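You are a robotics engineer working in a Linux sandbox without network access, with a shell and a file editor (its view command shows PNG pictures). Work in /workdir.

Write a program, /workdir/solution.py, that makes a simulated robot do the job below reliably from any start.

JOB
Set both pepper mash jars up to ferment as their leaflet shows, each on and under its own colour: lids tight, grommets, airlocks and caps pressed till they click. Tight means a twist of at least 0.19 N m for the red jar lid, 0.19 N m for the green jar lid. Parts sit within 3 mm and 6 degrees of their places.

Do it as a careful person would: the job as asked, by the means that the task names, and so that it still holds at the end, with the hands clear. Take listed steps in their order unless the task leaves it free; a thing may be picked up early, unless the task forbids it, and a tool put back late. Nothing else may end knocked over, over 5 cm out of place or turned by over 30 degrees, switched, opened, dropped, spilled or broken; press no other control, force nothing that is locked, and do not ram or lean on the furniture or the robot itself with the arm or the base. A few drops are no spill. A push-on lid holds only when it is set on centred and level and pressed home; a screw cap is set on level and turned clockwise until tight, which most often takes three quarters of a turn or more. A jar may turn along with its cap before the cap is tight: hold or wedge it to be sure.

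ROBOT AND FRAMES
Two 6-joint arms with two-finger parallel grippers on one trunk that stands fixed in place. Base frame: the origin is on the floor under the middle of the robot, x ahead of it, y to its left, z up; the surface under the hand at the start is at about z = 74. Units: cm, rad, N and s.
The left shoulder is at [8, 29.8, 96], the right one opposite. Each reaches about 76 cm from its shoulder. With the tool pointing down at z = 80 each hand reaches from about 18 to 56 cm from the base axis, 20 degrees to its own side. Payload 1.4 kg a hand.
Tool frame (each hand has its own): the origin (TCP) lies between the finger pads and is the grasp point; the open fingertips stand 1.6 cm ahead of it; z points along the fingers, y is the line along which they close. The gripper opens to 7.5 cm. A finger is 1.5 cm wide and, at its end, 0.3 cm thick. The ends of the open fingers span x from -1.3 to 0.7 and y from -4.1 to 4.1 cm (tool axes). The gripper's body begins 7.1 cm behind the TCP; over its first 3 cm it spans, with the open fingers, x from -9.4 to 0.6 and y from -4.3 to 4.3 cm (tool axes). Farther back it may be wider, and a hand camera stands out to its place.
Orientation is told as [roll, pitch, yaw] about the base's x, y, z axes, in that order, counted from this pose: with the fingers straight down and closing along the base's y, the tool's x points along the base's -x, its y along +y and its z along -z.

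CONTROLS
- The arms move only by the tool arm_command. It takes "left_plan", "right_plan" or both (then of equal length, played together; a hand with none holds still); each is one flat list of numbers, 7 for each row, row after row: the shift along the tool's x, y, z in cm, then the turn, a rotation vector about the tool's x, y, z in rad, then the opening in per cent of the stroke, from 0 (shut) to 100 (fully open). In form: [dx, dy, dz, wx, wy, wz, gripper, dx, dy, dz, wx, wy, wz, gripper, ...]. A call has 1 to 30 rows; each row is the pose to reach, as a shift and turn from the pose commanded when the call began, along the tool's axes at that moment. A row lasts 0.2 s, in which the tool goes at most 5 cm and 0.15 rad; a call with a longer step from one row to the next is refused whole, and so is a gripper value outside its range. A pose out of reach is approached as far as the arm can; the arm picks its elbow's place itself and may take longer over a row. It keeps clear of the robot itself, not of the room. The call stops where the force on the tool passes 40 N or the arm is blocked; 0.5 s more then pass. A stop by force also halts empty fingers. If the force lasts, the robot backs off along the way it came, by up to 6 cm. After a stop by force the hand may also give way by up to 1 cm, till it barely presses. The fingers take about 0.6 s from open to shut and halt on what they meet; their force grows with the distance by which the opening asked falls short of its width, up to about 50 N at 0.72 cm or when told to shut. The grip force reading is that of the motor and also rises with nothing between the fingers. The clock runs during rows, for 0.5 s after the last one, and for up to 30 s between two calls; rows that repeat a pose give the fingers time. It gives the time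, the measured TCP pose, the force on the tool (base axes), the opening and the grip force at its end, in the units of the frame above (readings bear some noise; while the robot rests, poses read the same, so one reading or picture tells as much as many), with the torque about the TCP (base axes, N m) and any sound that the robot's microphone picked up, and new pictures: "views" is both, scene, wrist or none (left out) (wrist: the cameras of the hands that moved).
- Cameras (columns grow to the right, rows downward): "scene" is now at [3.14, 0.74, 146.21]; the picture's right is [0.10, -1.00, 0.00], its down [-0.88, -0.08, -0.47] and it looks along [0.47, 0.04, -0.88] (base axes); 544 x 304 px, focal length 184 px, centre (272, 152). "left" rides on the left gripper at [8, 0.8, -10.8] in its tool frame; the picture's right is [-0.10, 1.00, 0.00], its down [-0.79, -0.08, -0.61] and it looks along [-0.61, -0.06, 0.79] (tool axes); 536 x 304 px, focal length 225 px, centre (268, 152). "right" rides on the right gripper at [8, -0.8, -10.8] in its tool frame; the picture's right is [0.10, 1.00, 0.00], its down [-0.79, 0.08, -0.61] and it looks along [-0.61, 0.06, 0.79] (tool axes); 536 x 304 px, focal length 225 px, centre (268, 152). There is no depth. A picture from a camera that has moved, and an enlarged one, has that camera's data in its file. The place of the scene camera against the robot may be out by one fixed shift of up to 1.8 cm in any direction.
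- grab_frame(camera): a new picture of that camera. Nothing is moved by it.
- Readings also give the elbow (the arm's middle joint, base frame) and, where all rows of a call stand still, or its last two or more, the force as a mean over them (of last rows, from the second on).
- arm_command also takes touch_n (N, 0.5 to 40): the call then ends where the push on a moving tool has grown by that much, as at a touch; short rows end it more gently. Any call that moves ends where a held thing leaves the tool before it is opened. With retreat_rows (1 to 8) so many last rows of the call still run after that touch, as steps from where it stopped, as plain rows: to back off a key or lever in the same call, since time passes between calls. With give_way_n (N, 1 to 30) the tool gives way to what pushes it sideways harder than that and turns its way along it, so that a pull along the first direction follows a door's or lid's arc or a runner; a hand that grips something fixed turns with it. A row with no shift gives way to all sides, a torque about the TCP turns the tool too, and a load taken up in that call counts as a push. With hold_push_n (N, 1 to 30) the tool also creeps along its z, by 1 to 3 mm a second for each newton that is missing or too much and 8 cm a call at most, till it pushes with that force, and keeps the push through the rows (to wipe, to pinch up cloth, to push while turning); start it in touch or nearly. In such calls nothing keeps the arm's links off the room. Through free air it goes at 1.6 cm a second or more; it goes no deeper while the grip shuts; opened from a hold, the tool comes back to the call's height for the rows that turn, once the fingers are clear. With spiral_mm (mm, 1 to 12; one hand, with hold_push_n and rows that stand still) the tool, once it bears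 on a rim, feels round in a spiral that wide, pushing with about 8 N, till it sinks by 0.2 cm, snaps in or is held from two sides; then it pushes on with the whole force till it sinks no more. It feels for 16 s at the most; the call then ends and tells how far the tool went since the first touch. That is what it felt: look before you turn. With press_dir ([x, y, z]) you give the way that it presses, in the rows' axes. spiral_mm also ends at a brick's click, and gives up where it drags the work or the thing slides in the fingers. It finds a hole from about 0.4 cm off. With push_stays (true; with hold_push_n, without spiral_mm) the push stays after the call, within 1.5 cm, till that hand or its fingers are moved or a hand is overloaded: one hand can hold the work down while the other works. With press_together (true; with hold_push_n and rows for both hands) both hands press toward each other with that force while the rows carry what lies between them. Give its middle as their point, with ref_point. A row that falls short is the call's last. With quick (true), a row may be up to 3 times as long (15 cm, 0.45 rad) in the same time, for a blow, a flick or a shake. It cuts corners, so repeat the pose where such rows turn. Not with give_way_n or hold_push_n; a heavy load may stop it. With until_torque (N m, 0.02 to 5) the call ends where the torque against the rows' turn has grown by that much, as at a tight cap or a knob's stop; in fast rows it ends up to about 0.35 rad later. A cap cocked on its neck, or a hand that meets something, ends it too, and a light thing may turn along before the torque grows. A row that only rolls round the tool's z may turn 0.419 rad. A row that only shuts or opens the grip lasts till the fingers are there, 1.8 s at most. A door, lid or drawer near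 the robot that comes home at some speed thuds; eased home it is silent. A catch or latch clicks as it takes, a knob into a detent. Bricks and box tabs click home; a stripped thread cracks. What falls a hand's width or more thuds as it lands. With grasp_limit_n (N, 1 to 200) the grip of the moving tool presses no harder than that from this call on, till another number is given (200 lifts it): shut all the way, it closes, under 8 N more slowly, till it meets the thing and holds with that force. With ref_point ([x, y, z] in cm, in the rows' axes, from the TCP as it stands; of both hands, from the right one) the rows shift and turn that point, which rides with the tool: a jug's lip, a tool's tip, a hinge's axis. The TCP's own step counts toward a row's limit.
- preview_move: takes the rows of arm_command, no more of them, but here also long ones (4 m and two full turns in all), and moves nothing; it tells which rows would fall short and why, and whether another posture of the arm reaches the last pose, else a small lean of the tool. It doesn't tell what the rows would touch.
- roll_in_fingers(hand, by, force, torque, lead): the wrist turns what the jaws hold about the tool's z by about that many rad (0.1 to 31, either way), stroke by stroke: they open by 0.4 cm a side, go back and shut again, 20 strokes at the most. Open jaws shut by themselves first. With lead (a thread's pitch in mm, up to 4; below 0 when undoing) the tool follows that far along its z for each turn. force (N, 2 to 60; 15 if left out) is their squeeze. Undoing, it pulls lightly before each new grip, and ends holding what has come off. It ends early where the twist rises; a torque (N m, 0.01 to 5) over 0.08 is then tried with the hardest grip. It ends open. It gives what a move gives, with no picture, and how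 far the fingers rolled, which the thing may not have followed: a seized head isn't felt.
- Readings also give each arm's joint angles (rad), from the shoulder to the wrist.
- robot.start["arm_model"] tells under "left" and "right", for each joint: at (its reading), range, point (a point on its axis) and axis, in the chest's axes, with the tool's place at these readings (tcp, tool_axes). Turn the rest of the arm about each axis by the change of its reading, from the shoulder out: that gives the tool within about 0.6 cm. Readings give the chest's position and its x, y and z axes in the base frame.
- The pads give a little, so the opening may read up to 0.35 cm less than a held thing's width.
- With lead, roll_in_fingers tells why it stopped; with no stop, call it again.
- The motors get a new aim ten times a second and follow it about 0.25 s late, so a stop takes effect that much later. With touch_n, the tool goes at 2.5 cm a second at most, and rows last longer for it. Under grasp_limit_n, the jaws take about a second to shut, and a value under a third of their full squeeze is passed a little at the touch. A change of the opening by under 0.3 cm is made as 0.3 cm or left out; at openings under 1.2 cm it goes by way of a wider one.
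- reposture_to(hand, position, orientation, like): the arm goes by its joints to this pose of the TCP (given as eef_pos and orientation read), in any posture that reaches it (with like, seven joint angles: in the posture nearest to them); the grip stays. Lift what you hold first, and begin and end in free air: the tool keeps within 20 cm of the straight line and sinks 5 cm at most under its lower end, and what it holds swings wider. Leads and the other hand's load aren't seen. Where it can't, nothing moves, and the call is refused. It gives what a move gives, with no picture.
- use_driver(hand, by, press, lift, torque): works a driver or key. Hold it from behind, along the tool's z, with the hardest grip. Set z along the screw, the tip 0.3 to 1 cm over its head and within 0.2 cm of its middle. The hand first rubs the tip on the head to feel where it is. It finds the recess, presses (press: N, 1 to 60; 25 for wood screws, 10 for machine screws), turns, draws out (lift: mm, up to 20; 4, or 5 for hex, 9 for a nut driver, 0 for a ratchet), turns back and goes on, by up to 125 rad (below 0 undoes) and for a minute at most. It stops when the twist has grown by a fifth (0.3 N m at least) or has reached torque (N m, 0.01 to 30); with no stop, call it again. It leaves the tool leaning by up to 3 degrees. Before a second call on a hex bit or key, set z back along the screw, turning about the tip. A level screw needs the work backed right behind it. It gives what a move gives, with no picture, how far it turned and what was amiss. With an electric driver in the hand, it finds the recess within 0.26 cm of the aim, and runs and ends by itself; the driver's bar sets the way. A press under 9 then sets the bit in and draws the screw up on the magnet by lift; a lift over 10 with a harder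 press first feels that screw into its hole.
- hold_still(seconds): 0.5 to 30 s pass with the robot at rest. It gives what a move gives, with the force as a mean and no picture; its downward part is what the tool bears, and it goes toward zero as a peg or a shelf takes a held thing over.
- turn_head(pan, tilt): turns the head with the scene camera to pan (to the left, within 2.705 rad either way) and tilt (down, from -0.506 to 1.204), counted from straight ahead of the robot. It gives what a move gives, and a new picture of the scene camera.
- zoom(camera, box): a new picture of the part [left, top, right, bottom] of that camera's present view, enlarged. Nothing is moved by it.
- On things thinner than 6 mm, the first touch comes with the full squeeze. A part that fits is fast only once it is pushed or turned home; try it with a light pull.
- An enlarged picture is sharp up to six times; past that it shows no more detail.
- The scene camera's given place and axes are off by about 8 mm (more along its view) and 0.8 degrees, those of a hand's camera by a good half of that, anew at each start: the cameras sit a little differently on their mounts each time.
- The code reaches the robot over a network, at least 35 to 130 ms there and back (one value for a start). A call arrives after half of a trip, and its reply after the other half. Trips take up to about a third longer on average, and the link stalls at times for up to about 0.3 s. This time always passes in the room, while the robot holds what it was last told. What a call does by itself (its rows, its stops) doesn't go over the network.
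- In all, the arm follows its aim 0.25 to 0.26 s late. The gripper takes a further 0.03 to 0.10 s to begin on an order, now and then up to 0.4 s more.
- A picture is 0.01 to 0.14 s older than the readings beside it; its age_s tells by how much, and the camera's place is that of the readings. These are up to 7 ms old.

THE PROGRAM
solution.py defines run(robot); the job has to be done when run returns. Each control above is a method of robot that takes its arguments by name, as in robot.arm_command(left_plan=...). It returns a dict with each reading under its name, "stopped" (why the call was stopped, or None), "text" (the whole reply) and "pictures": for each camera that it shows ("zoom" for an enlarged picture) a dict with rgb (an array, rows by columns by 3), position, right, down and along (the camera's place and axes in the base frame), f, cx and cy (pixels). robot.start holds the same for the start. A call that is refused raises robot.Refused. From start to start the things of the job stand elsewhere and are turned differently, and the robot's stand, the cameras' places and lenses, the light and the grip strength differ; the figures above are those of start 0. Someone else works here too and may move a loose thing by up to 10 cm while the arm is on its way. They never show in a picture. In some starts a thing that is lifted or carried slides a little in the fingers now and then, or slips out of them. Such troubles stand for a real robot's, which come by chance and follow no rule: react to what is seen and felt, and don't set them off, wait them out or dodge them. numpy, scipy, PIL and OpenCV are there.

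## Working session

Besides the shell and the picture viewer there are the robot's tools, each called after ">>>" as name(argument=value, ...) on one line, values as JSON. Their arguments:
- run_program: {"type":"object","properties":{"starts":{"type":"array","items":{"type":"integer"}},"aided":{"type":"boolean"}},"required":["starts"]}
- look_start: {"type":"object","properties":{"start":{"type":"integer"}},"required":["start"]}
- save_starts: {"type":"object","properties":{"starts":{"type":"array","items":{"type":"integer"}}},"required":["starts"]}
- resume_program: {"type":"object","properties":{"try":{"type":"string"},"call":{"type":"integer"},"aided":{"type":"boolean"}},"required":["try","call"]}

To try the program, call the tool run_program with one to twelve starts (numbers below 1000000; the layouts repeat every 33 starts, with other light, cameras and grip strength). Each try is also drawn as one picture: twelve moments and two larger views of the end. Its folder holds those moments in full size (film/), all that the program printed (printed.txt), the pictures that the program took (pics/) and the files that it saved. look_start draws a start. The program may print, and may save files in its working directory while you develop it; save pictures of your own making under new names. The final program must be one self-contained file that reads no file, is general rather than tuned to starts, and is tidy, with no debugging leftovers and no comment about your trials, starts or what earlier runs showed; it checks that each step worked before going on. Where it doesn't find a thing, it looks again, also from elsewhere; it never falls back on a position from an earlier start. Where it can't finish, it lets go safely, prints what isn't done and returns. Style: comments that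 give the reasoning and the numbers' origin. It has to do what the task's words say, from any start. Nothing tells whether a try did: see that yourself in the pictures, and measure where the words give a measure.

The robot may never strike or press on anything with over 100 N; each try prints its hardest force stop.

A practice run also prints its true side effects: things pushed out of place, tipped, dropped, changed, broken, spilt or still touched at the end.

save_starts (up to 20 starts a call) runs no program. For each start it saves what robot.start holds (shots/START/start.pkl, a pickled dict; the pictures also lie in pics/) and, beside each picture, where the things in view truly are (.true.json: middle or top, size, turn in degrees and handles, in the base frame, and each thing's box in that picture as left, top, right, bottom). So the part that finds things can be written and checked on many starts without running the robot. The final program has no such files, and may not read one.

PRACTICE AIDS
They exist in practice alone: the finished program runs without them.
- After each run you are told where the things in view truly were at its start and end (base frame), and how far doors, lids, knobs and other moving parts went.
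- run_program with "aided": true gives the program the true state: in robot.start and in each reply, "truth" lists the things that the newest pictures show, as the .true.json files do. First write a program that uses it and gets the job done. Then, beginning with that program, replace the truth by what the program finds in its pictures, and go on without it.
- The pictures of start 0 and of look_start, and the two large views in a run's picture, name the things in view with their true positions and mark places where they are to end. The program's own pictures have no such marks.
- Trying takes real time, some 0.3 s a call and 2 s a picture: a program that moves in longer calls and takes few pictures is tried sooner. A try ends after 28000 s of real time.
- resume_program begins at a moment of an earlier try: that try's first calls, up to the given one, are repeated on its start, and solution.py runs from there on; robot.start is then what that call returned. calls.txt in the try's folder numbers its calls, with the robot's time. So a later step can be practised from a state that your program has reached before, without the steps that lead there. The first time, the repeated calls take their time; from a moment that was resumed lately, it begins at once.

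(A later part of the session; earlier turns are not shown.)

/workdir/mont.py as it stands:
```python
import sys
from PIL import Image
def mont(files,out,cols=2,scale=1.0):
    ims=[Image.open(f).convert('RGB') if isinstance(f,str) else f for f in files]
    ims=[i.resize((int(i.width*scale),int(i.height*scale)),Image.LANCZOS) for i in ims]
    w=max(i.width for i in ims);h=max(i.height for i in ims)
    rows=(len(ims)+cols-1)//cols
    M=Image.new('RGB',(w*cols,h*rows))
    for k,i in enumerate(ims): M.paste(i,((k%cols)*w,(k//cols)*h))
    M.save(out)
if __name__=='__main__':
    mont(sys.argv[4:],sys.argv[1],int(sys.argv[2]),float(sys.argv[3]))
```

```bash
cd /workdir && cat src/k_fit.py src/l_run.py tmp/devtools.py tmp/e9.py
```

```text
# ---------------------------------------------------------------------------
# Fitting a part
# ---------------------------------------------------------------------------

# The leaflet's steps: the part, what it goes on, and heights of its bottom over that thing's
# bottom, measured in pictures: where it first can touch, under which it surely has gone in,
# where it is let go, and where it is home.
STEPS = [("jar", "stand", 3.15, 2.65, 1.1, 1.2), ("weight", "jar", 9.15, 8.65, 7.6, 5.82),
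         ("lid", "jar", 9.15, 8.7, 8.25, 7.8), ("grommet", "lid", 1.73, 1.55, 1.25, 1.31),
         ("airlock", "grommet", 1.5, 0.9, -0.2, -0.15), ("bell", "airlock", 6.7, 6.2, 5.5, 3.1),
         ("cap", "airlock", 6.7, 6.35, 5.9, 5.85)]
PLAY = {"jar": 0.1, "weight": 0.5, "bell": 0.15}  # how far a part that is home can be off its seat's axis
# Where a part is tried in turn, in cm from where the pictures put its seat.
PECKS = [(0, 0)] * 2 + [(r * np.cos(2.4 * i), r * np.sin(2.4 * i)) for i, r in enumerate(np.linspace(0.1, 0.3, 11))]
SLIDE = np.r_[0.15, 0.04, 0.15, np.radians([1.5, 5, 1.5])]  # of a part in the fingers, along the tool's axes
FINGERTIPS = Grip(1.3, 0, 1.52)  # on a grommet or a cap; this far apart they stand beside the grommet's hole
PUSHES = (8, 17, 22, 27, 32)  # N; the fits click at 20 N at the most
# The twist is read from the motors. A lid that runs free reads 0.08 to 0.2 N m, mostly friction
# of the joints, so a reading that has grown by 0.3 N m is well over the 0.19 N m that are asked for.
FREE_TWIST, RISE, TIGHT = 0.14, 0.11, 0.3


class Seat:
    """The place of one part."""

    def __init__(self, colour, under, kind, mouth, inside, release, home):
        self.colour, self.under, self.kind = colour, under, kind
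        self.mouth, self.inside, self.release, self.home = mouth, inside, release, home
        self.centre = shift(POCKET_X * (1 if colour == "green" else -1), POCKET_Y) if kind == "jar" else np.eye(4)
        self.part, self.failures = None, 0
        self.fast = self.done = False  # fast: the part has clicked in or is on its thread

    @property
    def host(self):
        return self.under.part if isinstance(self.under, Seat) else self.under

    def at(self, height):
        return self.host.pose @ self.centre @ frame(p=np.multiply.outer(height, UP))

    def miss(self):
        """The part's distance from the seat's axis, its height in the host, and its tilt in degrees."""
        pose = inverse(self.at(0)) @ self.part.pose
        return np.hypot(*pose[:2, 3]), pose[2, 3], np.degrees(np.arccos(min(pose[2, 2], 1.0)))

    def has_taken(self):
        """Whether the part is far enough in to be left there."""
        off, height, tilt = self.miss()
        return self.fast or (off < 0.35 + PLAY.get(self.kind, 0) and height < self.inside + 0.15 and tilt < 12)

    def settle(self, height, doubt=0.02):
        """A part that is in stands upright on the seat's axis, more exactly than a picture can tell."""
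        own, play = inverse(self.at(0)) @ self.part.pose, PLAY.get(self.kind, 0.01)
        own = frame(turn(2, np.arctan2(own[1, 0], own[0, 0])), np.r_[np.clip(own[:2, 3], -play, play), height])
        self.part.put(self.host, self.at(0) @ own, spread(0.6 * min(play, 0.15), doubt, 0.05, 1.0))


class Fitting:
    """One hand at work at a seat."""

    def __init__(self, bench, seat):
        self.bench, self.seat, self.stack = bench, seat, bench.stack(seat.host)
        self.hand = self.hold = None  # the tool's pose in the part's frame
        self.spin = self.stroke = 0.0
        self.jar = seat
        while self.jar.kind != "jar":
            self.jar = self.jar.under

    def tool(self, height, turned=0.0):
        """The tool's pose with the part at that height, and turned clockwise by so much."""
        return spun(self.seat.at(height), self.spin - turned) @ self.hold

    @property
    def bottom(self):
        return inverse(self.hold)[:3, 3]

    @property
    def height(self):
        return carry(inverse(self.seat.at(0)) @ self.hand.pose, self.bottom)[2]

    def look(self, wide=False):
        part = self.seat.part
        met = see(self.bench, self.hand, part, self.seat.host, wide=wide)
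        if self.hand.held:
            self.hold = inverse(part.local)
        return met

    def shaken(self):
        """After a touch, the part may have slid in the fingers, the jar in its pocket and the stand on the table."""
        self.bench.belief.loosen(self.stack[0], spread(0.04, 0, 0, 0.3))
        if self.hand.held:
            self.bench.belief.loosen(self.seat.part, SLIDE / 2)
        if self.jar.done:
            self.jar.settle(self.jar.home)

    def choose_spin(self, opening):
        seat = self.seat
        spins = np.arange(4) * np.pi / 2 if seat.kind == "jar" else SPINS
        score = np.minimum(*[ease(self.bench, self.hand, spun(seat.at(height), spins) @ self.hold, opening, self.stack + [seat.part])
                             for height in (seat.release, seat.mouth + 1.5)])
        if seat.kind == "lid":  # as long a stroke as the arm makes with ease
            strokes = np.minimum.accumulate([np.roll(score, steps) for steps in range(19)])
            steps = max(np.count_nonzero(strokes.max(1) > 0.45) - 1, 4)
            score, self.stroke = strokes[steps], steps * SPINS[1]
        if score.max() <= 0:
            raise Trouble(f"the hand can't get at the place of the {seat.part.name}")
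        self.spin = spins[np.argmax(score)]

    def take_aim(self, height, over, aside=(0, 0), within=0.05):
        """Hovers over the height till a picture shows that nothing is left to correct."""
        for _ in range(3):
            self.look()
            if not self.hand.take_aim(shift(*aside) @ self.tool(height), self.bottom, over, within):
                break

    def bring(self):
        """Fetches the part and lowers it into the mouth. If it stays on the rim, it is lifted and aimed anew."""
        bench, seat = self.bench, self.seat
        hand = self.hand = fetch(bench, seat)
        seat.part, self.hold = hand.held, inverse(hand.held.local)
        self.choose_spin(hand.grasp.opening)
        bench.travel(hand, self.tool(seat.mouth + 1.6))
        self.shaken()
        bench.belief.loosen(seat.part, SLIDE)
        self.look(wide=True)
        for aside in PECKS:
            hand.glide(self.tool(seat.mouth + 0.6), speed=3)
            self.take_aim(seat.mouth, 0.6, aside, 0.05 if seat.kind in ("grommet", "jar") else 0.07)
            hand.sink(self.bottom, seat.at(max(seat.inside - 0.4, seat.release))[2, 3], within=0.12)
            if seat.kind == "airlock":  # its stem is a tight fit all the way
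                self.push(PUSHES[0])
            if self.height < seat.inside:
                break
            self.shaken()
        else:
            if seat.kind != "grommet":  # which finds its hole from this near once it is free
                raise Trouble(f"the {seat.part.name} doesn't go in")
        hand.load = 0.0
        if self.height > seat.release + 0.2 and seat.kind != "airlock":
            hand.glide(self.tool(seat.release), speed=1.5)
        if seat.kind == "weight":  # nothing but the aim centres it
            self.take_aim(seat.release, 0.1, within=0.05)

    def return_to(self, grip, opening):
        """Brings empty fingers to where they hold or press the part in the seat."""
        bench, seat = self.bench, self.seat
        score = np.array([seat_ease(bench, hand, grip, seat) * (1 + 0.5 * (hand is self.hand)) for hand in bench.hands])
        side, lean, _ = np.unravel_index(np.argmax(score), score.shape)
        hand = self.hand = bench.hands[side]
        self.hold, hand.opening = grip.holds[lean], opening
        self.choose_spin(opening)
        bench.make_way(hand)
        bench.travel(hand, self.tool(seat.miss()[1] + 1.1))
        self.look(wide=True)
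        height = seat.miss()[1]
        hand.take_aim(self.tool(height), self.bottom, 0.8, within=0.08)
        hand.sink(self.bottom, seat.at(height)[2, 3], within=0.15)

    def take_hold(self):
        """Shuts the fingers on the part in the seat, which is round, so its turn can be set at will."""
        part = self.seat.part
        part.pose = spun(frame(self.seat.at(0)[:3, :3], part.pose[:3, 3]), self.spin)
        close_on(self.hand, part, STANDING[part.kind])
        self.hold = inverse(part.local)

    def push(self, force):
        """Presses down and lets up in one call, since a call that ends pressed counts as blocked."""
        share = np.array([0.2, 0.4, 0.6, 0.8, 1, 1, 1, 1, 0.75, 0.5, 0.25, 0])
        start = self.height
        heights = start + (min(start, self.seat.home) - 0.15 - start) * np.maximum.accumulate(share)
        try:
            self.hand.follow(self.hand.reach(self.tool(heights))[0], push=force * share, at=self.bottom)
        except Overload:
            pass  # the arm has given all that it can in this posture
        self.shaken()

    def press_home(self):
        for force in PUSHES:
            self.push(force)
            self.seat.fast |= "snap" in self.hand.sounds
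            if self.seat.fast:
                return
        raise Trouble(f"the {self.seat.part.name} hasn't clicked")

    def twist(self):
        hand = self.hand
        return (hand.moment + np.cross(hand.pose[:3, 3] - self.seat.part.middle, hand.force) / 100)[2]

    def screw(self):
        """Turns the lid in small steps till it is tight. The pocket holds the square jar,
        and a push of 8 N keeps the lid on its thread and the stand on the table."""
        hand, hold = self.hand, self.hold
        turned, strained, free = 0.0, 0.0, [FREE_TWIST] * 3
        self.seat.fast = True
        while len(free) < 130:  # three turns
            if turned > self.stroke - 0.03:
                self.release()
                self.look()
                self.hold, back = hold, np.linspace(turned, 0, int(turned / 0.13) + 2)
                hand.follow(hand.reach(self.tool(self.seat.miss()[1], back))[0])
                self.take_hold()
                turned = 0.0
            step = min(0.05 if strained else 0.14, self.stroke - turned)
            hand.follow(hand.reach(self.tool(self.height, turned + step * np.array([0.5, 1.0])))[0], push=8, at=self.bottom)
            turned += step
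            rise = self.twist() - np.median(free)
            if rise < RISE:
                free.append(self.twist())
            strained = strained + step if rise > RISE or (strained and turned < 0.2) else 0.0
            # If the twist stays up without growing, the stand has begun to slide round.
            if rise > TIGHT or (strained > 0.5 and rise > 0.2):
                return
            if strained > 0.8:
                break
        raise Trouble(f"the {self.seat.part.name} doesn't get tight")

    def release(self):
        hand, seat = self.hand, self.seat
        if seat.kind == "lid":
            hand.follow(np.tile(hand.angles, (2, 1)), push=np.array([4, 0]), at=self.bottom)
            let_go(hand, seat.host, np.zeros(6), by=2)
            seat.settle(seat.miss()[1], doubt=0.15)
            self.bench.belief.loosen(self.stack[0], spread(0.1, 0, 0, 1))
        elif seat.kind in ("weight", "bell"):  # the fingers open only a little at the mouth, and the part sinks home
            let_go(hand, seat.host, np.zeros(6), by=0.6)
            seat.settle(seat.home, doubt=0.2)
        else:
            let_go(hand, seat.host, spread(0.08, 0.15, 2, 1))
        self.shaken()

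    def check(self):
        """Measures the part in its seat against the 3 mm and 6 degrees that are allowed."""
        seat = self.seat
        withdraw(self.hand)
        self.look()
        off, height, tilt = seat.miss()
        if abs(height - seat.home) > 0.3 or (not seat.fast and (off > 0.3 or tilt > 6)):
            raise Trouble(f"the {seat.part.name} doesn't sit right")
        seat.settle(height if seat.kind in ("lid", "cap") else seat.home, doubt=0.04)
        seat.done = True


def fit_part(bench, seat):
    """Does one step of the leaflet for one jar, or finishes it after a try that broke off."""
    work, kind = Fitting(bench, seat), seat.kind
    for hand in bench.hands:
        hand.sounds = ""
    if not (seat.part in bench.known and seat.has_taken()) or kind in ("jar", "weight", "bell"):
        work.bring()
    elif kind in ("lid", "airlock"):
        work.return_to(STANDING[kind], STANDING[kind].opening)
        work.take_hold()
    if kind == "lid":
        work.screw()
    elif kind == "airlock":
        work.press_home()
    if work.hand:
        work.release()
    if kind in ("grommet", "cap"):
        if work.hand:
            withdraw(work.hand)
        work.return_to(FINGERTIPS, FINGERTIPS.width)
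        work.press_home()
    work.check()


# ---------------------------------------------------------------------------
# The job
# ---------------------------------------------------------------------------

TRIES = 5  # for each step


def free_hands(bench, seat):
    """After a step has broken off: leaves a held part in its seat or on the table, and backs away."""
    for hand in bench.hands:
        part = hand.held
        if part:
            hand.grip(0, hand.grasp.squeeze)
            if hand.gap < 0.4 * hand.grasp.width:  # it has slipped out
                let_go(hand, bench.table, np.zeros(6))
                bench.known.remove(part)
            elif part is seat.part and seat.has_taken():
                let_go(hand, seat.host, spread(0.1, 0.2, 2, 1))
            else:
                withdraw(hand)
                put_down(bench, hand, free_spots(bench, part))
        if bench.clearance(hand, hand.angles[None], hand.gap)[0] < 1.0:
            withdraw(hand)


def start_afresh(bench, seat):
    """Gets the hands empty and clear and checks the table. Tells whether that has worked."""
    for _ in range(3):
        try:
            free_hands(bench, seat)
            bench.survey()
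            return True
        except (Trouble, Overload) as trouble:
            print(f"While backing off: {trouble}")
    return False


def run(robot):
    bench = Bench(robot)
    stand, = (part for part in bench.parts if part.kind == "stand")
    seats = {}
    for kind, host, *heights in STEPS:
        for colour in ("red", "green"):
            seats[kind, colour] = Seat(colour, seats.get((host, colour), stand), kind, *heights)
    for seat in seats.values():
        while not seat.done and seat.failures < TRIES and (seat.under is stand or seat.under.done):
            try:
                fit_part(bench, seat)
            except (Trouble, Overload) as trouble:
                print(f"{seat.colour} {seat.kind}: {trouble}")
                seat.failures += 1
                if not start_afresh(bench, seat):
                    seat.failures = TRIES
    start_afresh(bench, seat)
    for seat in seats.values():
        if not seat.done:
            print(f"Not done: the {seat.kind} of the {seat.colour} jar")
import pickle,time,os
from PIL import Image,ImageDraw
np.set_printoptions(precision=2,suppress=True,linewidth=200)
KIND={'jar stand':'stand','airlock rack':'rack','jar lid':'lid','grommet':'grommet','airlock cap':'cap','airlock bell':'bell','glass weight':'weight','mash jar':'jar','airlock':'airlock','airlock leaflet':'leaflet'}
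def true_list(ts):
    out=[]
    for t in ts:
        n=t['name'];col=None
        for c in ('red','green','white'):
            if n.startswith(c+' '): n=n[len(c)+1:];col=c if c!='white' else None
        k=KIND[n];R=turn(2,np.radians(t['yaw']))
        if k=='leaflet':
            R=turn(2,np.radians(wrap(t['yaw']+90,180)));P=frame(R@turn(1,np.radians(30)),np.r_[t['centre'][:2],74]-R[:,0]*9.65)
        elif t['tilt']>45:
            R=R@turn(1,-np.pi/2);P=frame(R,np.array(t['centre'])-R@SHAPES[k].middle)
        else: P=frame(R,[t['centre'][0],t['centre'][1],t['foot_top_z'][0]])
        out.append((k,col,P))
    return out
def draw(view,things,scale=2,gam=0.6,others=None):
    im=Image.fromarray((255*(view.rgb/255.)**gam).astype(np.uint8)).resize((int(view.width*scale),int(view.height*scale)),Image.BICUBIC);d=ImageDraw.Draw(im)
    for t in things:
        l,_=visible_edges(view,t,things if others is None else others,6/view.scale(t))
        for u in (view.project(carry(t.pose,l))+0.5)*scale: d.ellipse([u[0]-1,u[1]-1,u[0]+.5,u[1]+.5],fill='yellow')
    for c in cv2.findContours(view.covered,cv2.RETR_LIST,cv2.CHAIN_APPROX_SIMPLE)[0]:
        if len(c)>2: d.polygon([tuple(u) for u in (c[:,0]+.5)*scale],outline='cyan')
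    return im
def TP(p,yaw=0,tilt=0): return tool_pose(p,np.radians(yaw),np.radians(tilt))
class Fake:
    def __init__(s,start): s.start=start
def fake_bench(start,T,extent=None):
    b=Bench.__new__(Bench);b.robot=Fake(start);b.belief=Belief();b.hands=[Hand(b.robot,b.belief,n) for n in SIDE];b.table=Node(b.belief,None,np.eye(4),np.zeros(6));b.random=np.random.default_rng(0)
    b.parts=b.known=[Thing(b.table,k,c,P,spread(.1,.02,.1,1)) for k,c,P in T];b.extent=extent;b.furnish()
    for h in b.hands: h.read_angles=solve(parked(h),h.side)[0];h.aim=h.read=parked(h);h.nudge(np.zeros(12))
    return b
LOGF=[None]
def log(*a):
    if LOGF[0] is None: LOGF[0]=open('log.txt','w')
    print(*[round(float(x),2) if isinstance(x,(float,np.floating)) else x for x in a],file=LOGF[0],flush=True)
class Spy:
    """Wraps the robot: keeps the newest truth, logs unusual lines."""
    def __init__(s,robot):
        s.r=robot;s.start=robot.start;s.last=robot.start;s.clock=0;s.calls=0;s.now=[];SPY[0]=s
        import sys,types
        m=sys.modules['dev']=types.ModuleType('dev');m.__dict__.update(globals())
        for v in globals().values():
            if isinstance(v,type) and v.__module__==Spy.__init__.__globals__['__name__']: v.__module__='dev'
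    def __reduce_ex__(s,p): return (Fake,(None,))
    def __getattr__(s,n):
        f=getattr(s.r,n)
        def g(**k):
            r=f(**k);s.calls+=1
            if 'clock' in r: s.last=r;s.clock=r['clock']
            if isinstance(r.get('truth'),list): s.now=r['truth']
            if r.get('heard'): log('   [%.0f] heard'%s.clock,r['heard'])
            if r.get('stopped'): log('   [%.0f] STOP'%s.clock,r['stopped'])
            return r
        return g
SPY=[None]
def truth_of(thing,now=None):
    c=[]
    for t in now or getattr(SPY[0],'now',[]):
        n=t['name'];col=None
        for x in ('red','green','white'):
            if n.startswith(x+' '): n=n[len(x)+1:];col=x if x!='white' else None
        if KIND[n]==thing.kind and col==thing.colour: c.append(t)
    return min(c,key=lambda t:np.linalg.norm(t['centre']-thing.middle)) if c else None
_fit=fit;NV=[0]
def fit(views,things,scenery):
    if not SPY[0]: return _fit(views,things,scenery)
    import gzip
    NV[0]+=1;os.makedirs('ov',exist_ok=True);sm=[v.__dict__.pop('smooth') for v in views]
    with gzip.open('ov/%03d.pkl'%NV[0],'wb',1) as f: pickle.dump((views,things,scenery,getattr(SPY[0],'now',[])),f)
    for v,x in zip(views,sm): v.smooth=x
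    m=_fit(views,things,scenery)
    draw(views[0],things,1 if views[0].width>600 else 1.5,others=scenery).save('ov/%03d.jpg'%NV[0],quality=85)
    return m
def load_fit(run,n):
    import gzip
    views,things,scenery,now=pickle.load(gzip.open(f'runs/{run}/ov/{n:03d}.pkl'))
    for v in views: v.smooth=cv2.GaussianBlur(v.rgb.astype(np.float32),(0,0),.8)
    return views,things,scenery,now
_send=Hand.send
def send(s,aims,**o):
    a0,r0=solve(s.aim,s.side)[0],s.read_angles
    try: return _send(s,aims,**o)
    finally:
        if SPY[0]:
            r=SPY[0].last
            with open('moves.pkl','ab') as f: pickle.dump(dict(t=SPY[0].clock,n=NV[0],side=s.side,a0=a0,r0=r0,aims=np.array(aims),read=s.read_angles,F=r[s.name+'_contact_force'],M=r[s.name+'_moment'],held=s.held and s.held.kind,gap=s.gap,who=[f.name for f in __import__('traceback').extract_stack()[-4:-1]]),f)
Hand.send=send
def load_moves(run):
    f=open(f'runs/{run}/moves.pkl','rb');o=[]
    while f.peek(1): o.append(pickle.load(f))
    return o
def bench_from(run,n):
    views,things,scenery,now=load_fit(run,n);b=Bench.__new__(Bench);b.belief=views[0].camera.belief;M=b.belief.members;b.random=np.random.default_rng(0)
    b.hands=[m for m in M if isinstance(m,Hand)];T=[m for m in M if isinstance(m,Thing)];b.parts=[t for t in T if (t.kind,t.colour) in PARTS];b.known=[t for t in scenery if t in b.parts]
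    b.top,b.walls,b.plate=[[t for t in T if t.kind==k][-1] for k in ('top','walls','plate')];b.table=b.top.parent;b.extent=b.top.shape.boxes[0][:,:2];b.views=views;b.now=now
    return b
def part_of(b,name): return [p for p in b.parts if p.name==name]
import traceback
def wrapm(cls,name,after):
    f=getattr(cls,name)
    def g(s,*a,**k):
        c=SPY[0].calls;r=f(s,*a,**k);after(s,r,SPY[0].calls-c,*a);return r
    setattr(cls,name,g)
def rep(tag,w,m=None):
    seat,hand=w.seat,w.hand;part=seat.part
    d=(inverse(seat.at(0))@part.pose);e=part.middle-seat.at(0)[:3,3];tp,th=truth_of(part),truth_of(seat.host);s=''
    if tp and th and m is not None:
        o=carry(frame(turn(2,np.radians(th['yaw']))),seat.centre[:3,3]);s='| true %s z %.2f tilt %s/%s'%((np.array(tp['centre'])-th['centre']-o)[:2],tp['foot_top_z'][0]-th['foot_top_z'][0],tp['tilt'],th['tilt'])
        if part.kind=='lid': s+=' yaw %d %d'%(tp['yaw'],th['yaw'])
    log('  %s t%.0f est %s z %.2f tilt %.1f %s'%(tag,SPY[0].clock,e[:2],d[2,3] if not hand.held and m is not None else w.height,seat.miss()[2],s),'' if m is None else '#%d met %.2f %.2f'%(NV[0],m.get(part,-1),m.get(seat.host,-1)))
W=[None]
def lean_of(h): return np.degrees(np.arccos(-h[2,2]))
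wrapm(Fitting,'__init__',lambda s,r,c,*a:(W.__setitem__(0,s),log('==',s.seat.colour,s.seat.kind,'t%.0f'%SPY[0].clock,'call',SPY[0].calls)))
wrapm(Fitting,'choose_spin',lambda s,r,c,*a:log('  at seat',s.hand.name,'lean %.0f'%lean_of(s.hold),'gap',s.hand.gap,'stroke %.0f'%np.degrees(s.stroke),'r %.0f'%np.linalg.norm(s.seat.at(0)[:2,3]-YAW_AXIS[:2]*[1,s.hand.side])))
wrapm(Fitting,'look',lambda s,r,c,*a:rep('look',s,r))
wrapm(Hand,'sink',lambda s,r,c,*a:W[0] and W[0].hand is s and W[0].seat.part and rep('sunk(aim %d, %d) %s'%(AIM[0],c,r),W[0]))
AIM=[0];wrapm(Hand,'take_aim',lambda s,r,c,*a:AIM.__setitem__(0,c))
wrapm(Fitting,'push',lambda s,r,c,*a:log('    push',a[0],'z %.2f'%s.height))
TW=[];wrapm(Fitting,'twist',lambda s,r,c,*a:TW.append(r) if not TW or TW[-1]!=r else 0)
_rel=Fitting.release
def rel(s):
    if TW: log('    twist',' '.join('%d'%(100*x) for x in TW),'z %.2f'%s.height);TW.clear()
    if s.seat.kind=='weight':
        s.bench.robot.grab_frame(camera=s.hand.name);rep('before release',s,{})
    _rel(s)
Fitting.release=rel
_pick=pick_up
def pick_up(bench,hand,part,grip,hold):
    log('  pick',part.name,part.middle,hand.name,np.array(plan_move.last),'w',grip.width,'#%d'%NV[0]);_pick(bench,hand,part,grip,hold)
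    log('    picked gap',hand.gap,'hold err',offset_from(inverse(part.local),hold,PINCH)*[1,1,1,57,57,57],'t%.0f'%SPY[0].clock)
_see=see
def see(bench,hand,*things,**k):
    n=NV[0];m=_see(bench,hand,*things,**k)
    if NV[0]>n+1: log('    second look #%d'%NV[0],[round(m.get(t,-1),2) for t in things])
    return m
_fp=fit_part
def fit_part(b,seat):
    try: _fp(b,seat)
    except (Trouble,Overload) as e:
        log('TROUBLE',e,'#%d'%NV[0],'call',SPY[0].calls,[f.name for f in traceback.extract_tb(e.__traceback__) if f.name!='g'][2:]);raise
wrapm(Bench,'survey',lambda s,r,c,*a:log('survey #%d t%.0f missing'%(NV[0],SPY[0].clock),[p.name for p in s.parts if p not in s.known]))
_run=run
def run(robot):
    try: _run(Spy(robot));log('END t%.0f'%SPY[0].clock)
    except Exception: log('CRASH',traceback.format_exc())
```

```bash
cd /workdir && cat src/f_survey.py mock.py tmp/pl.py ov.py tmp/st.py tmp/tr.py; ls runs | tail -12
```

```text
# ---------------------------------------------------------------------------
# Finding the table and the things on it
# ---------------------------------------------------------------------------

# Tints as log(red / green) and log(blue / green) less those of the bare table, which takes out
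# the light and the camera's cast, and how far a pixel may differ. Measured in scene pictures.
TINTS = {
    "leaflet": (0.13, -0.13, 0.07), "stand": (0.42, -0.5, 0.15), "rack": (0.38, -0.5, 0.13),
    "weight": (-0.01, -0.11, 0.05), "bell": (0.1, -0.08, 0.05), "stem": (0.12, -0.09, 0.05),
    "red jar": (0.56, -0.13, 0.24), "green jar": (-0.05, -0.42, 0.2),
    "red airlock": (0.9, -0.21, 0.35), "green airlock": (-0.38, -0.52, 0.27),
    "red": (1.25, -0.22, 0.25), "green": (-0.64, -0.72, 0.18),
}
# Where a thing shows a tint that isn't simply that of its core: the main tint comes first.
# The labels tell the stand's ends apart, and the white stem those of an airlock.
PATCHES = {
    "jar": [(None, block(0, 0, 2.0, 2.0, 1.0, 5.2))],
    "airlock": [(None, block(0, 0, 0.8, 0.8, 2.8, 6.2)), ("stem", block(0, 0, 0.1, 0.1, 0.3, 1.1))],
    "stand": [(None, block(0, POCKET_Y, 10.5, 3.0, 1.0, 1.0)), ("red", block(-POCKET_X, -4.8, 3.2, 0.1, 1.0, 1.0)),
              ("green", block(POCKET_X, -4.8, 3.2, 0.1, 1.0, 1.0))],
}
FOUND = 0.3  # the least score of a search that knew nothing of the thing's place


def stitch(tiles):
    """One picture from enlarged parts of one view."""
    cx, cy = max(tile["cx"] for tile in tiles), max(tile["cy"] for tile in tiles)
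    corners = np.rint([(cy - tile["cy"], cx - tile["cx"]) for tile in tiles]).astype(int)
    height, width = tiles[0]["rgb"].shape[:2]
    rgb = np.zeros((*(corners.max(0) + (height, width)), 3), np.uint8)
    for (top, left), tile in zip(corners, tiles):
        rgb[top:top + height, left:left + width] = tile["rgb"]
    return dict(tiles[0], rgb=rgb, cx=cx, cy=cy)


def level_grid(low, high, step):
    return np.stack(np.meshgrid(np.arange(low[0], high[0], step), np.arange(low[1], high[1], step),
                                [TABLE_Z], indexing="ij"), -1)[:, :, 0]


def tints(view, low, high):
    """Each pixel's tint against the table, which fills most of the rectangle."""
    logs = np.log(view.smooth + 4)
    tint = logs[..., [0, 2]] - logs[..., [1, 1]]
    pixels = view.project(level_grid(low, high, 0.5))
    shown = view.inside(pixels) & (view.sample(pixels, view.covered) == 0)
    return tint - np.median(view.sample(pixels, tint)[shown], 0) if shown.any() else tint


def table_extent(view):
    """The low and the high corner of the table top: the patch of one tint ahead of the robot."""
    grid = level_grid((10, -60), (115, 75), 0.25)
    pixels = view.project(grid)
    tint = view.sample(pixels, tints(view, (35, -15), (62, 35)))
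    alike = (tint[..., 1] - tint[..., 0] > -0.11) & view.inside(pixels) & (np.abs(tint) < 0.2).all(-1)
    alike = cv2.morphologyEx(alike.astype(np.uint8), cv2.MORPH_OPEN, np.ones((5, 5)))
    _, labels, sizes, _ = cv2.connectedComponentsWithStats(alike)
    top = labels == 1 + np.argmax(sizes[1:, cv2.CC_STAT_AREA])
    rows, columns = (np.flatnonzero(top.sum(axis) > 12) for axis in (1, 0))
    return grid[rows[0], columns[0], :2], grid[rows[-1], columns[-1], :2]


def silhouette(view, thing, grow=0):
    mask = np.zeros((view.height, view.width), np.uint8)
    if view.depth(thing.middle) > thing.shape.size:
        pixels = np.clip(view.project(carry(thing.pose, thing.shape.skin())), -20000, 20000)
        cv2.fillConvexPoly(mask, cv2.convexHull(pixels.astype(np.int32)), 1)
    return cv2.dilate(mask, np.ones((2 * grow + 1, 2 * grow + 1))) > 0


def resting_poses(kind):
    """The ways in which a thing stands or lies at the start, its middle over the origin."""
    shape = SHAPES[kind]
    yaws = {"stand": np.arange(0, 360, 3), "leaflet": np.arange(-30, 31, 1.5), "rack": np.arange(0, 90, 10),
            "jar": np.arange(0, 90, 7.5), "airlock": np.arange(0, 360, 10)}.get(kind, [0])
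    tilt = {"leaflet": np.radians(30), "airlock": np.pi / 2}.get(kind, 0.0)
    poses = frame(turn(2, np.radians(yaws)) @ turn(1, tilt))
    poses[:, :3, 3] = -poses[:, :3, :3] @ shape.middle
    poses[:, 2, 3] = TABLE_Z - (shape.skin() @ poses[0, 2, :3]).min()
    return poses


def seeds(patches, grid, thing):
    """Places for the thing's middle, from a map of how well the table's colours suit it."""
    if thing.kind == "leaflet":
        # It has the tint of the walls, so it is told by the two corners of its foot.
        white = cv2.morphologyEx((patches > 0.3).astype(np.uint8), cv2.MORPH_CLOSE, np.ones((5, 5)))
        white = cv2.morphologyEx(white[12:-12, 12:-12], cv2.MORPH_OPEN, np.ones((3, 21)))
        _, labels, sizes, _ = cv2.connectedComponentsWithStats(white)
        if len(sizes) > 1:
            points = grid[12:-12, 12:-12][labels == 1 + np.argmax(sizes[1:, cv2.CC_STAT_AREA]), :2]
            a, b = (points[np.argmin(points @ (1, s * 0.5))] for s in (1, -1))
            yield (a + b) / 2 + 7.9 * unit(b - a)[::-1] * (1, -1)
        return
    radius = 0.45 * thing.shape.size / 0.25
    blurred = cv2.GaussianBlur(patches, (0, 0), radius)
    # Strips of wall along the table's edges run on, while the patch of a thing ends.
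    peaks = blurred - np.maximum(*(cv2.morphologyEx(blurred, cv2.MORPH_OPEN, np.ones(size)) for size in ((1, 121), (121, 1))))
    for _ in range(2 if thing.kind == "stand" else 10):
        row, column = np.unravel_index(np.argmax(peaks), peaks.shape)
        if peaks[row, column] > 0.05:
            cv2.circle(peaks, (int(column), int(row)), int(2 * radius), 0, -1)
            yield grid[row, column, :2]


def locate(view, tint, extent, thing, known, poses):
    """Looks all over the table for the thing. Gives the score and the pose of the best find."""
    core = thing.pivot + 0.5 * (np.array([thing.shape.low, thing.shape.high]) - thing.pivot)
    patches = []
    for name, box in PATCHES.get(thing.kind, [(None, core)]):
        *wanted, tolerance = TINTS.get(name or thing.name) or TINTS[thing.colour]
        likeness = np.exp(-0.5 * ((tint - np.float32(wanted)) ** 2).sum(-1) / tolerance ** 2) * (view.covered == 0)
        patches.append((likeness, lattice(*box), 0.5 if name else 0.0))
    free = patches[0][0].copy()
    for other in known:
        free[silhouette(view, other, 2)] *= 0.5 if other.kind == "jar" and thing.kind != "airlock" else 0.0
    height = carry(poses[0], thing.pivot)[2]
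    grid = level_grid(extent[0] - 1, extent[1] + 1, 0.25)
    if thing.kind != "leaflet":
        grid[..., 2] = height
    pixels = view.project(grid)
    best, start = (0.0, None), thing.local
    for seed in seeds(view.sample(pixels, free) * view.inside(pixels) * (view.depth(grid) > 3), grid, thing):
        for reach in (min(0.9 * thing.shape.size, 7.0), 1.5):  # once more, as the perspective has changed
            thing.pose = shift(*seed) @ poses[0]
            score, pose, slide = search(view, thing, known, reach, shift(*seed) @ poses, patches)
            seed = view.on_plane(view.project(carry(pose, thing.pivot)) + slide, height)[:2]
            thing.pose = shift(*seed - carry(pose, thing.pivot)[:2]) @ pose
            if score < 0.5 * max(best[0], FOUND):
                break
        points = carry(thing.pose, lattice(*core))
        if score > best[0] and all(other.shape.distance(carry(inverse(other.pose), points)).min() > 0 for other in known):
            best = (score, thing.pose)
    thing.local = start
    return best
"""Smoke test without the simulator: ./py mock.py START [file]. Ideal arm, logged scene tiles, wrist fits faked."""
import sys,os,runpy,pickle,numpy as np,shutil,time
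from scipy.spatial.transform import Rotation
s=int(sys.argv[1]);src=os.path.abspath(sys.argv[2] if sys.argv[2:] else 'solution.py')
name,mos,T=[x for x in pickle.load(open('tmp/scenes.pkl','rb')) if x[0].endswith('start%d'%s)][0]
start=pickle.load(open(f'shots/{s}/start.pkl','rb'))
shutil.rmtree('/tmp/mock',ignore_errors=True);os.makedirs('/tmp/mock');os.chdir('/tmp/mock')
G={'__name__':'sol'};exec(compile(open(src).read(),'solution.py','exec'),G);globals().update({k:v for k,v in G.items() if k[0]!='_' and k not in('s','T','start','name','mos','src')})
import cv2
class Mock:
    class Refused(Exception): pass
    def __init__(m):
        m.start=start;m.t=0;m.cmd={};m.q={};m.gap={};m.mount={};m.pics=0
        for h in SIDE:
            M=frame(Rotation.from_euler('xyz',start[h+'_orientation']).as_matrix()@TOOL_DOWN,start[h+'_eef_pos']);m.cmd[h]=M;m.q[h]=solve(M,SIDE[h])[0];m.gap[h]=7.5;m.mount[h]=inverse(M)@camera_pose(start['pictures'][h])
    def reply(m,**k):
        r=dict(clock=m.t,stopped=None,text='',pictures={},**k)
        for h in SIDE:
            M=forward(m.q[h],SIDE[h]);r.update({h+'_eef_pos':M[:3,3],h+'_orientation':Rotation.from_matrix(M[:3,:3]@TOOL_DOWN).as_euler('xyz'),h+'_finger_gap':m.gap[h],h+'_joint angles':np.insert(m.q[h],2,0).round(3).tolist(),h+'_contact_force':[0,0,0],h+'_mean force':[0,0,0],h+'_moment':[0,0,.1 if m.t%60<50 else .6],h+'_grasp_force':0})
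        return r
    def arm_command(m,**k):
        n=0
        for h in SIDE:
            if h+'_plan' not in k: continue
            rows=np.reshape(k[h+'_plan'],(-1,7));n=len(rows);assert n<=30;prev=m.cmd[h];base=prev
            for r in rows:
                M=base@frame(rotmat(r[3:6]),r[:3]);d=inverse(prev)@M;assert np.linalg.norm(d[:3,3])<=5 and np.linalg.norm(rotvec(d[:3,:3]))<=.15 and 0<=r[6]<=100,(d,r)
                q,mg=solve(M,SIDE[h]);assert mg>0,'unreachable';hd=[x for x in BENCH[0].hands if x.name==h][0];q=q-EFF[0]/STIFFNESS;db=hd.dead_band(q,EFF[0]);m.q[h]=np.clip(m.q[h],q-db,q+db);prev=M
            m.cmd[h]=prev;g=rows[-1,6]*.075
            if g==0 and m.gap[h]>0:
                b=BENCH[0];hand=[x for x in b.hands if x.name==h][0];p=min([p for p in b.known if p.kind in STANDING],key=lambda p:abs(p.shape.distance(carry(inverse(p.pose),hand.pose[:3,3]))))
                g=min(m.gap[h],(STANDING[p.kind].width if m.gap[h]>STANDING[p.kind].width-.2 else .9)-.1) if p.shape.distance(carry(inverse(p.pose),carry(hand.pose,PINCH)))<0.3 else 0
            m.gap[h]=g
        m.t+=.2*n+.6
        return m.reply(heard='snap')
    def reposture_to(m,**k): return m.reply()
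    def hold_still(m,seconds): m.t+=seconds;return m.reply()
    def pic(m,cam,box=None):
        m.pics+=1;m.t+=.1
        if cam=='scene':
            f=mos['f']/4;W,H=544,304;p=dict(mos)
        else:
            C=forward(m.q[cam],SIDE[cam])@m.mount[cam];f=start['pictures'][cam]['f'];W,H=536,304;p=dict(position=C[:3,3],right=C[:3,0],down=C[:3,1],along=C[:3,2])
        l,t,r,b=box or (0,0,W,H);assert 0<=l<r<=W and 0<=t<b<=H,box;k=W/(r-l);p.update(f=f*k,cx=(W/2-l)*k,cy=(H/2-t)*k);p['rgb']=np.full((H,W,3),90,np.uint8)
        if cam=='scene':
            z=p['f']/mos['f'];p['rgb']=cv2.warpAffine(cv2.GaussianBlur(mos['rgb'],(0,0),max(.3/z-.3,.01)),np.array([[z,0,p['cx']-z*mos['cx']+z/2-.5],[0,z,p['cy']-z*mos['cy']+z/2-.5]]),(W,H),borderValue=(90,85,80))
        return p
    def zoom(m,camera,box): return dict(pictures={'zoom':m.pic(camera,box)})
    def grab_frame(m,camera): return dict(pictures={camera:m.pic(camera)})
    def turn_head(m,pan,tilt): r=m.reply();r['pictures']={'scene':m.pic('scene')};return r
EFF=[0];_fo=Hand.follow
def fo(h,path,push=0.,at=(0,0,0)):
    EFF[0]=h.burden(path[-1]);return _fo(h,path,0.,at)
Hand.follow=fo
BENCH=[];init=Bench.__init__
def binit(b,*a): BENCH.append(b);init(b,*a)
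Bench.__init__=binit
key='_fit' if '_fit' in G else 'fit';real=G[key]
def fake(views,things,scenery,*a,**k):
    if views[0].width>600 and BENCH[0].robot.start is start and M.t<25: return real(views,things,scenery,*a,**k)
    views[0].camera.belief.covariance*=.3;return {t:.8 for t in things}
G[key]=fake;M=Mock();t0=time.time()
try: G['run'](M)
finally: print('sim %.0f s, %d pictures, real %.0f s'%(M.t,M.pics,time.time()-t0))
"""Offline planning over the shown layouts, from the truth: pl.py [kind] [starts]"""
from dev import *
from lay import things
import sys
start=pickle.load(open('shots/0/start.pkl','rb'));maps=pickle.load(open('tmp/maps.pkl','rb'))
only=[a for a in sys.argv[1:] if not a.isdigit()];S=[int(a) for a in sys.argv[1:] if a.isdigit()] or range(20)
def layout(s):
    if s in maps: return maps[s]
    T=true_list(things(s));r=[P[:2,3] for k,c,P in T if k=='rack']
    r=np.array([64,33.5]) if not r else r[0]+(0,57*(r[0][1]<0))
    return T,(r+(-28.5,-64.3),r+(35,9.3))
if __name__=='__main__':
  for s in S:
    T,ext=layout(s);b=fake_bench(start,T,ext);o=[];t0=time.time();got={}
    for kind,hk,*hs in STEPS:
        for col in ('red','green'):
            ps=[p for p in b.known if p.kind==kind and p.colour in (col,None) and b.loose(p)]
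            host=[p for p in b.known if p.kind=='stand'][0] if hk=='stand' else got[hk,col]
            seat=Seat(col,host,kind,*hs);home=seat.home
            if not ps: p=Thing(b.table,kind,col,np.eye(4),np.zeros(6));b.known.append(p)
            else:
                p=min(ps,key=lambda p:np.linalg.norm(p.middle-seat.at(0)[:3,3]));tag=''
                for _ in range(3 if kind in only or not only else 0):
                    try: h,grip,g,spot=plan_move(b,p,seat)
                    except Trouble: tag+='XXX(%.0f,%.0f)'%tuple(p.middle[:2]);break
                    tag+='%s%s%d/%d'%(h.name[0].upper(),'s'*(grip.width<1),plan_move.last[1],100*plan_move.last[0])
                    if grip.lying: tag+='r%d'%np.degrees(np.arcsin(abs((p.pose@g)[2,1])))
                    if spot is None: break
                    p.pose=spot;tag+='>'
                if tag: o.append(kind[:2]+' '+tag)
            p.put(host,seat.at(home),np.zeros(6));got[kind,col]=p
    print(s,'%.0fs'%(time.time()-t0),', '.join(o),flush=True)
import sys
from PIL import Image,ImageDraw
from mont import mont
ims=[];run=None
for a in sys.argv[1:]:
    if 'start' in a: run=a;continue
    im=Image.open(f'runs/{run}/ov/{int(a):03d}.jpg');im=im.resize((760,int(760*im.height/im.width)));ImageDraw.Draw(im).text((3,3),run+' #'+a,fill='magenta');ims.append(im)
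mont(ims,'tmp/a.png',2)
"""st.py RUN: per step lean/pecks/bias(mm)/pushes"""
import sys,glob,re,numpy as np
num=lambda s:np.array([float(x) for x in s.split()])
for f in sorted(glob.glob(f'runs/{sys.argv[1]}*/log.txt')):
    out=[]
    for blk in open(f).read().split('== ')[1:]:
        c,k=blk.split()[:2];b=[num(t)-num(e) for e,t in re.findall(r'look t\d+ est \[(.*?)\].*true \[(.*?)\]',blk)]
        lean=re.findall(r'lean (\d+)',blk);n=len(re.findall('sunk',blk.split('at seat')[1])) if 'at seat' in blk else 0
        p=re.findall(r'push (\d+)',blk)
        out.append('%s%s%s l%s n%d b%s%s%s'%(c[0],k[:3],'x%d'%blk.count('  pick ') if blk.count('  pick ')!=1 else '',lean[0] if lean else '-',n,'%.1f'%(10*np.linalg.norm(np.mean(b[:-1] or b,0))) if b else '-',' p'+p[-1] if p else '',' !!' if 'TROUBLE' in blk else ''))
    print(f.split('/')[1],'|'.join(out))
"""tr.py RUN_startS [n]: the n lines before each trouble"""
import sys
L=[l.rstrip()[:140] for l in open(f'runs/{sys.argv[1]}/log.txt') if 'picked' not in l]
n=int(sys.argv[2]) if len(sys.argv)>2 else 6
last=-1
for i,l in enumerate(L):
    if l.startswith(('TROUBLE','CRASH')) or 'STOP' in l:
        a=max(j for j in range(i+1) if L[j].startswith('==') or j==0)
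        if a>last: print(L[a])
        for j in range(max(a+1,i-n,last+1),i+1): print(L[j])
        last=i
022_start4
022_start5
023_start1
023_start13
023_start3
023_start4
023_start5
023_start8
024_start13
024_start3
024_start4
024_start5
```

```bash
cd /workdir && python3 tmp/tr.py 024_start4 22 | head -60; ./py ov.py 024_start4 365 367 369 370 371 372
```

```text
== green jar t82 call 78
  look t191 est [-0.    0.15] z 3.55 tilt 0.5 | true [0.03 0.2 ] z 3.50 tilt 1/0 #82 met 0.62 0.73
  sunk(aim 0, 2) False t194 est [-0.21  0.31] z 3.14 tilt 0.6
    second look #84 [0.61, 0.78]
  look t195 est [-0.09  0.07] z 3.57 tilt 0.5 | true [-0.07  0.2 ] z 3.50 tilt 1/0 #84 met 0.61 0.78
    second look #86 [0.61, 0.79]
  look t197 est [-0.08 -0.2 ] z 3.39 tilt 0.4 | true [-0.07 -0.1 ] z 3.30 tilt 0/0 #86 met 0.61 0.79
    second look #88 [0.62, 0.81]
  look t202 est [-0.   -0.18] z 3.50 tilt 0.4 | true [ 0.03 -0.1 ] z 3.50 tilt 0/0 #88 met 0.62 0.81
  sunk(aim 5, 2) False t210 est [ 0.03 -0.21] z 2.90 tilt 0.3
    second look #90 [0.61, 0.69]
  look t212 est [-0.15  0.05] z 3.30 tilt 0.5 | true [-0.07  0.1 ] z 3.40 tilt 1/0 #90 met 0.61 0.69
    second look #92 [0.63, 0.76]
  look t214 est [ 0.33 -0.05] z 3.71 tilt 0.9 | true [ 0.33 -0.  ] z 3.60 tilt 1/0 #92 met 0.63 0.76
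  sunk(aim 0, 2) False t217 est [ 0.02 -0.09] z 2.90 tilt 0.1
    second look #94 [0.62, 0.66]
  look t218 est [-0.21  0.05] z 3.37 tilt 0.5 | true [-0.17  0.1 ] z 3.30 tilt 1/0 #94 met 0.62 0.66
  sunk(aim 0, 2) False t221 est [-0.28  0.1 ] z 3.12 tilt 0.8
    second look #96 [0.63, 0.77]
  look t222 est [ 0.15 -0.05] z 3.76 tilt 0.2 | true [ 0.23 -0.  ] z 3.70 tilt 1/0 #96 met 0.63 0.77
    second look #98 [0.61, 0.78]
  look t225 est [ 0.28 -0.34] z 3.81 tilt 0.7 | true [ 0.33 -0.2 ] z 3.80 tilt 0/0 #98 met 0.61 0.78
  sunk(aim 0, 2) False t228 est [ 0.08 -0.22] z 2.97 tilt 0.6
TROUBLE the green jar doesn't go in #98 call 258 ['bring']
== green jar t248 call 275
  pick green jar [64.06 32.71 78.58] left [ 1.36 35.    1.    1.  ] w 4.84 #102
    second look #106 [0.44]
    second look #108 [0.31]
    second look #110 [0.52]
  at seat left lean 35 gap 4.75 stroke 0 r 58
    second look #112 [0.61, 0.82]
  look t272 est [-0.02  0.04] z 4.31 tilt 0.5 | true [ 0.23 -0.  ] z 4.20 tilt 1/0 #112 met 0.61 0.82
    second look #114 [0.67, 0.9]
  look t274 est [-0.19  0.13] z 3.44 tilt 0.6 | true [0.03 0.1 ] z 3.30 tilt 1/0 #114 met 0.67 0.90
    second look #116 [0.65, 0.92]
  look t280 est [ 0.11 -0.06] z 3.78 tilt 0.7 | true [ 0.33 -0.1 ] z 3.60 tilt 1/0 #116 met 0.65 0.92
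  sunk(aim 0, 3) True t284 est [-0.18  0.11] z 2.33 tilt 0.7
    second look #118 [0.45, 0.68]
  look t289 est [-0.21  0.11] z 1.22 tilt 1.3 | true [ 0.03 -0.  ] z 1.20 tilt 0/0 #118 met 0.45 0.68
TROUBLE the green jar doesn't sit right #118 call 317 ['check']
== green jar t295 call 325
  pick green jar [54.44 -1.87 79.78] right [ 0.74 40.    1.    0.31] w 4.84 #120
    second look #122 [0.41]
    second look #124 [0.38]
    second look #126 [0.62]
  at seat right lean 40 gap 4.79 stroke 0 r 56
    second look #128 [0.65, 0.79]
  look t310 est [-0.01 -0.06] z 4.51 tilt 0.7 | true [ 0.13 -0.1 ] z 4.40 tilt 1/0 #128 met 0.65 0.79
    second look #130 [0.69, 0.71]
  look t312 est [-0.03  0.11] z 3.60 tilt 0.0 | true [0.13 0.1 ] z 3.60 tilt 0/0 #130 met 0.69 0.71
    second look #132 [0.73, 0.76]
  look t314 est [0.11 0.13] z 3.71 tilt 0.3 | true [0.23 0.1 ] z 3.70 tilt 0/0 #132 met 0.73 0.76
  sunk(aim 0, 2) True t317 est [-0.11 -0.07] z 2.37 tilt 1.1
    second look #134 [0.39, 0.78]
  look t321 est [-0.21 -0.11] z 1.03 tilt 0.9 | true [ 0.03 -0.1 ] z 1.20 tilt 0/0 #134 met 0.39 0.78
TROUBLE the green jar doesn't sit right #134 call 355 ['check']
== green jar t328 call 363
  pick green jar [54.35 -2.11 79.59] left [ 1.04 40.    1.    0.39] w 4.84 #136
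    second look #138 [0.38]
    second look #140 [0.38]
```

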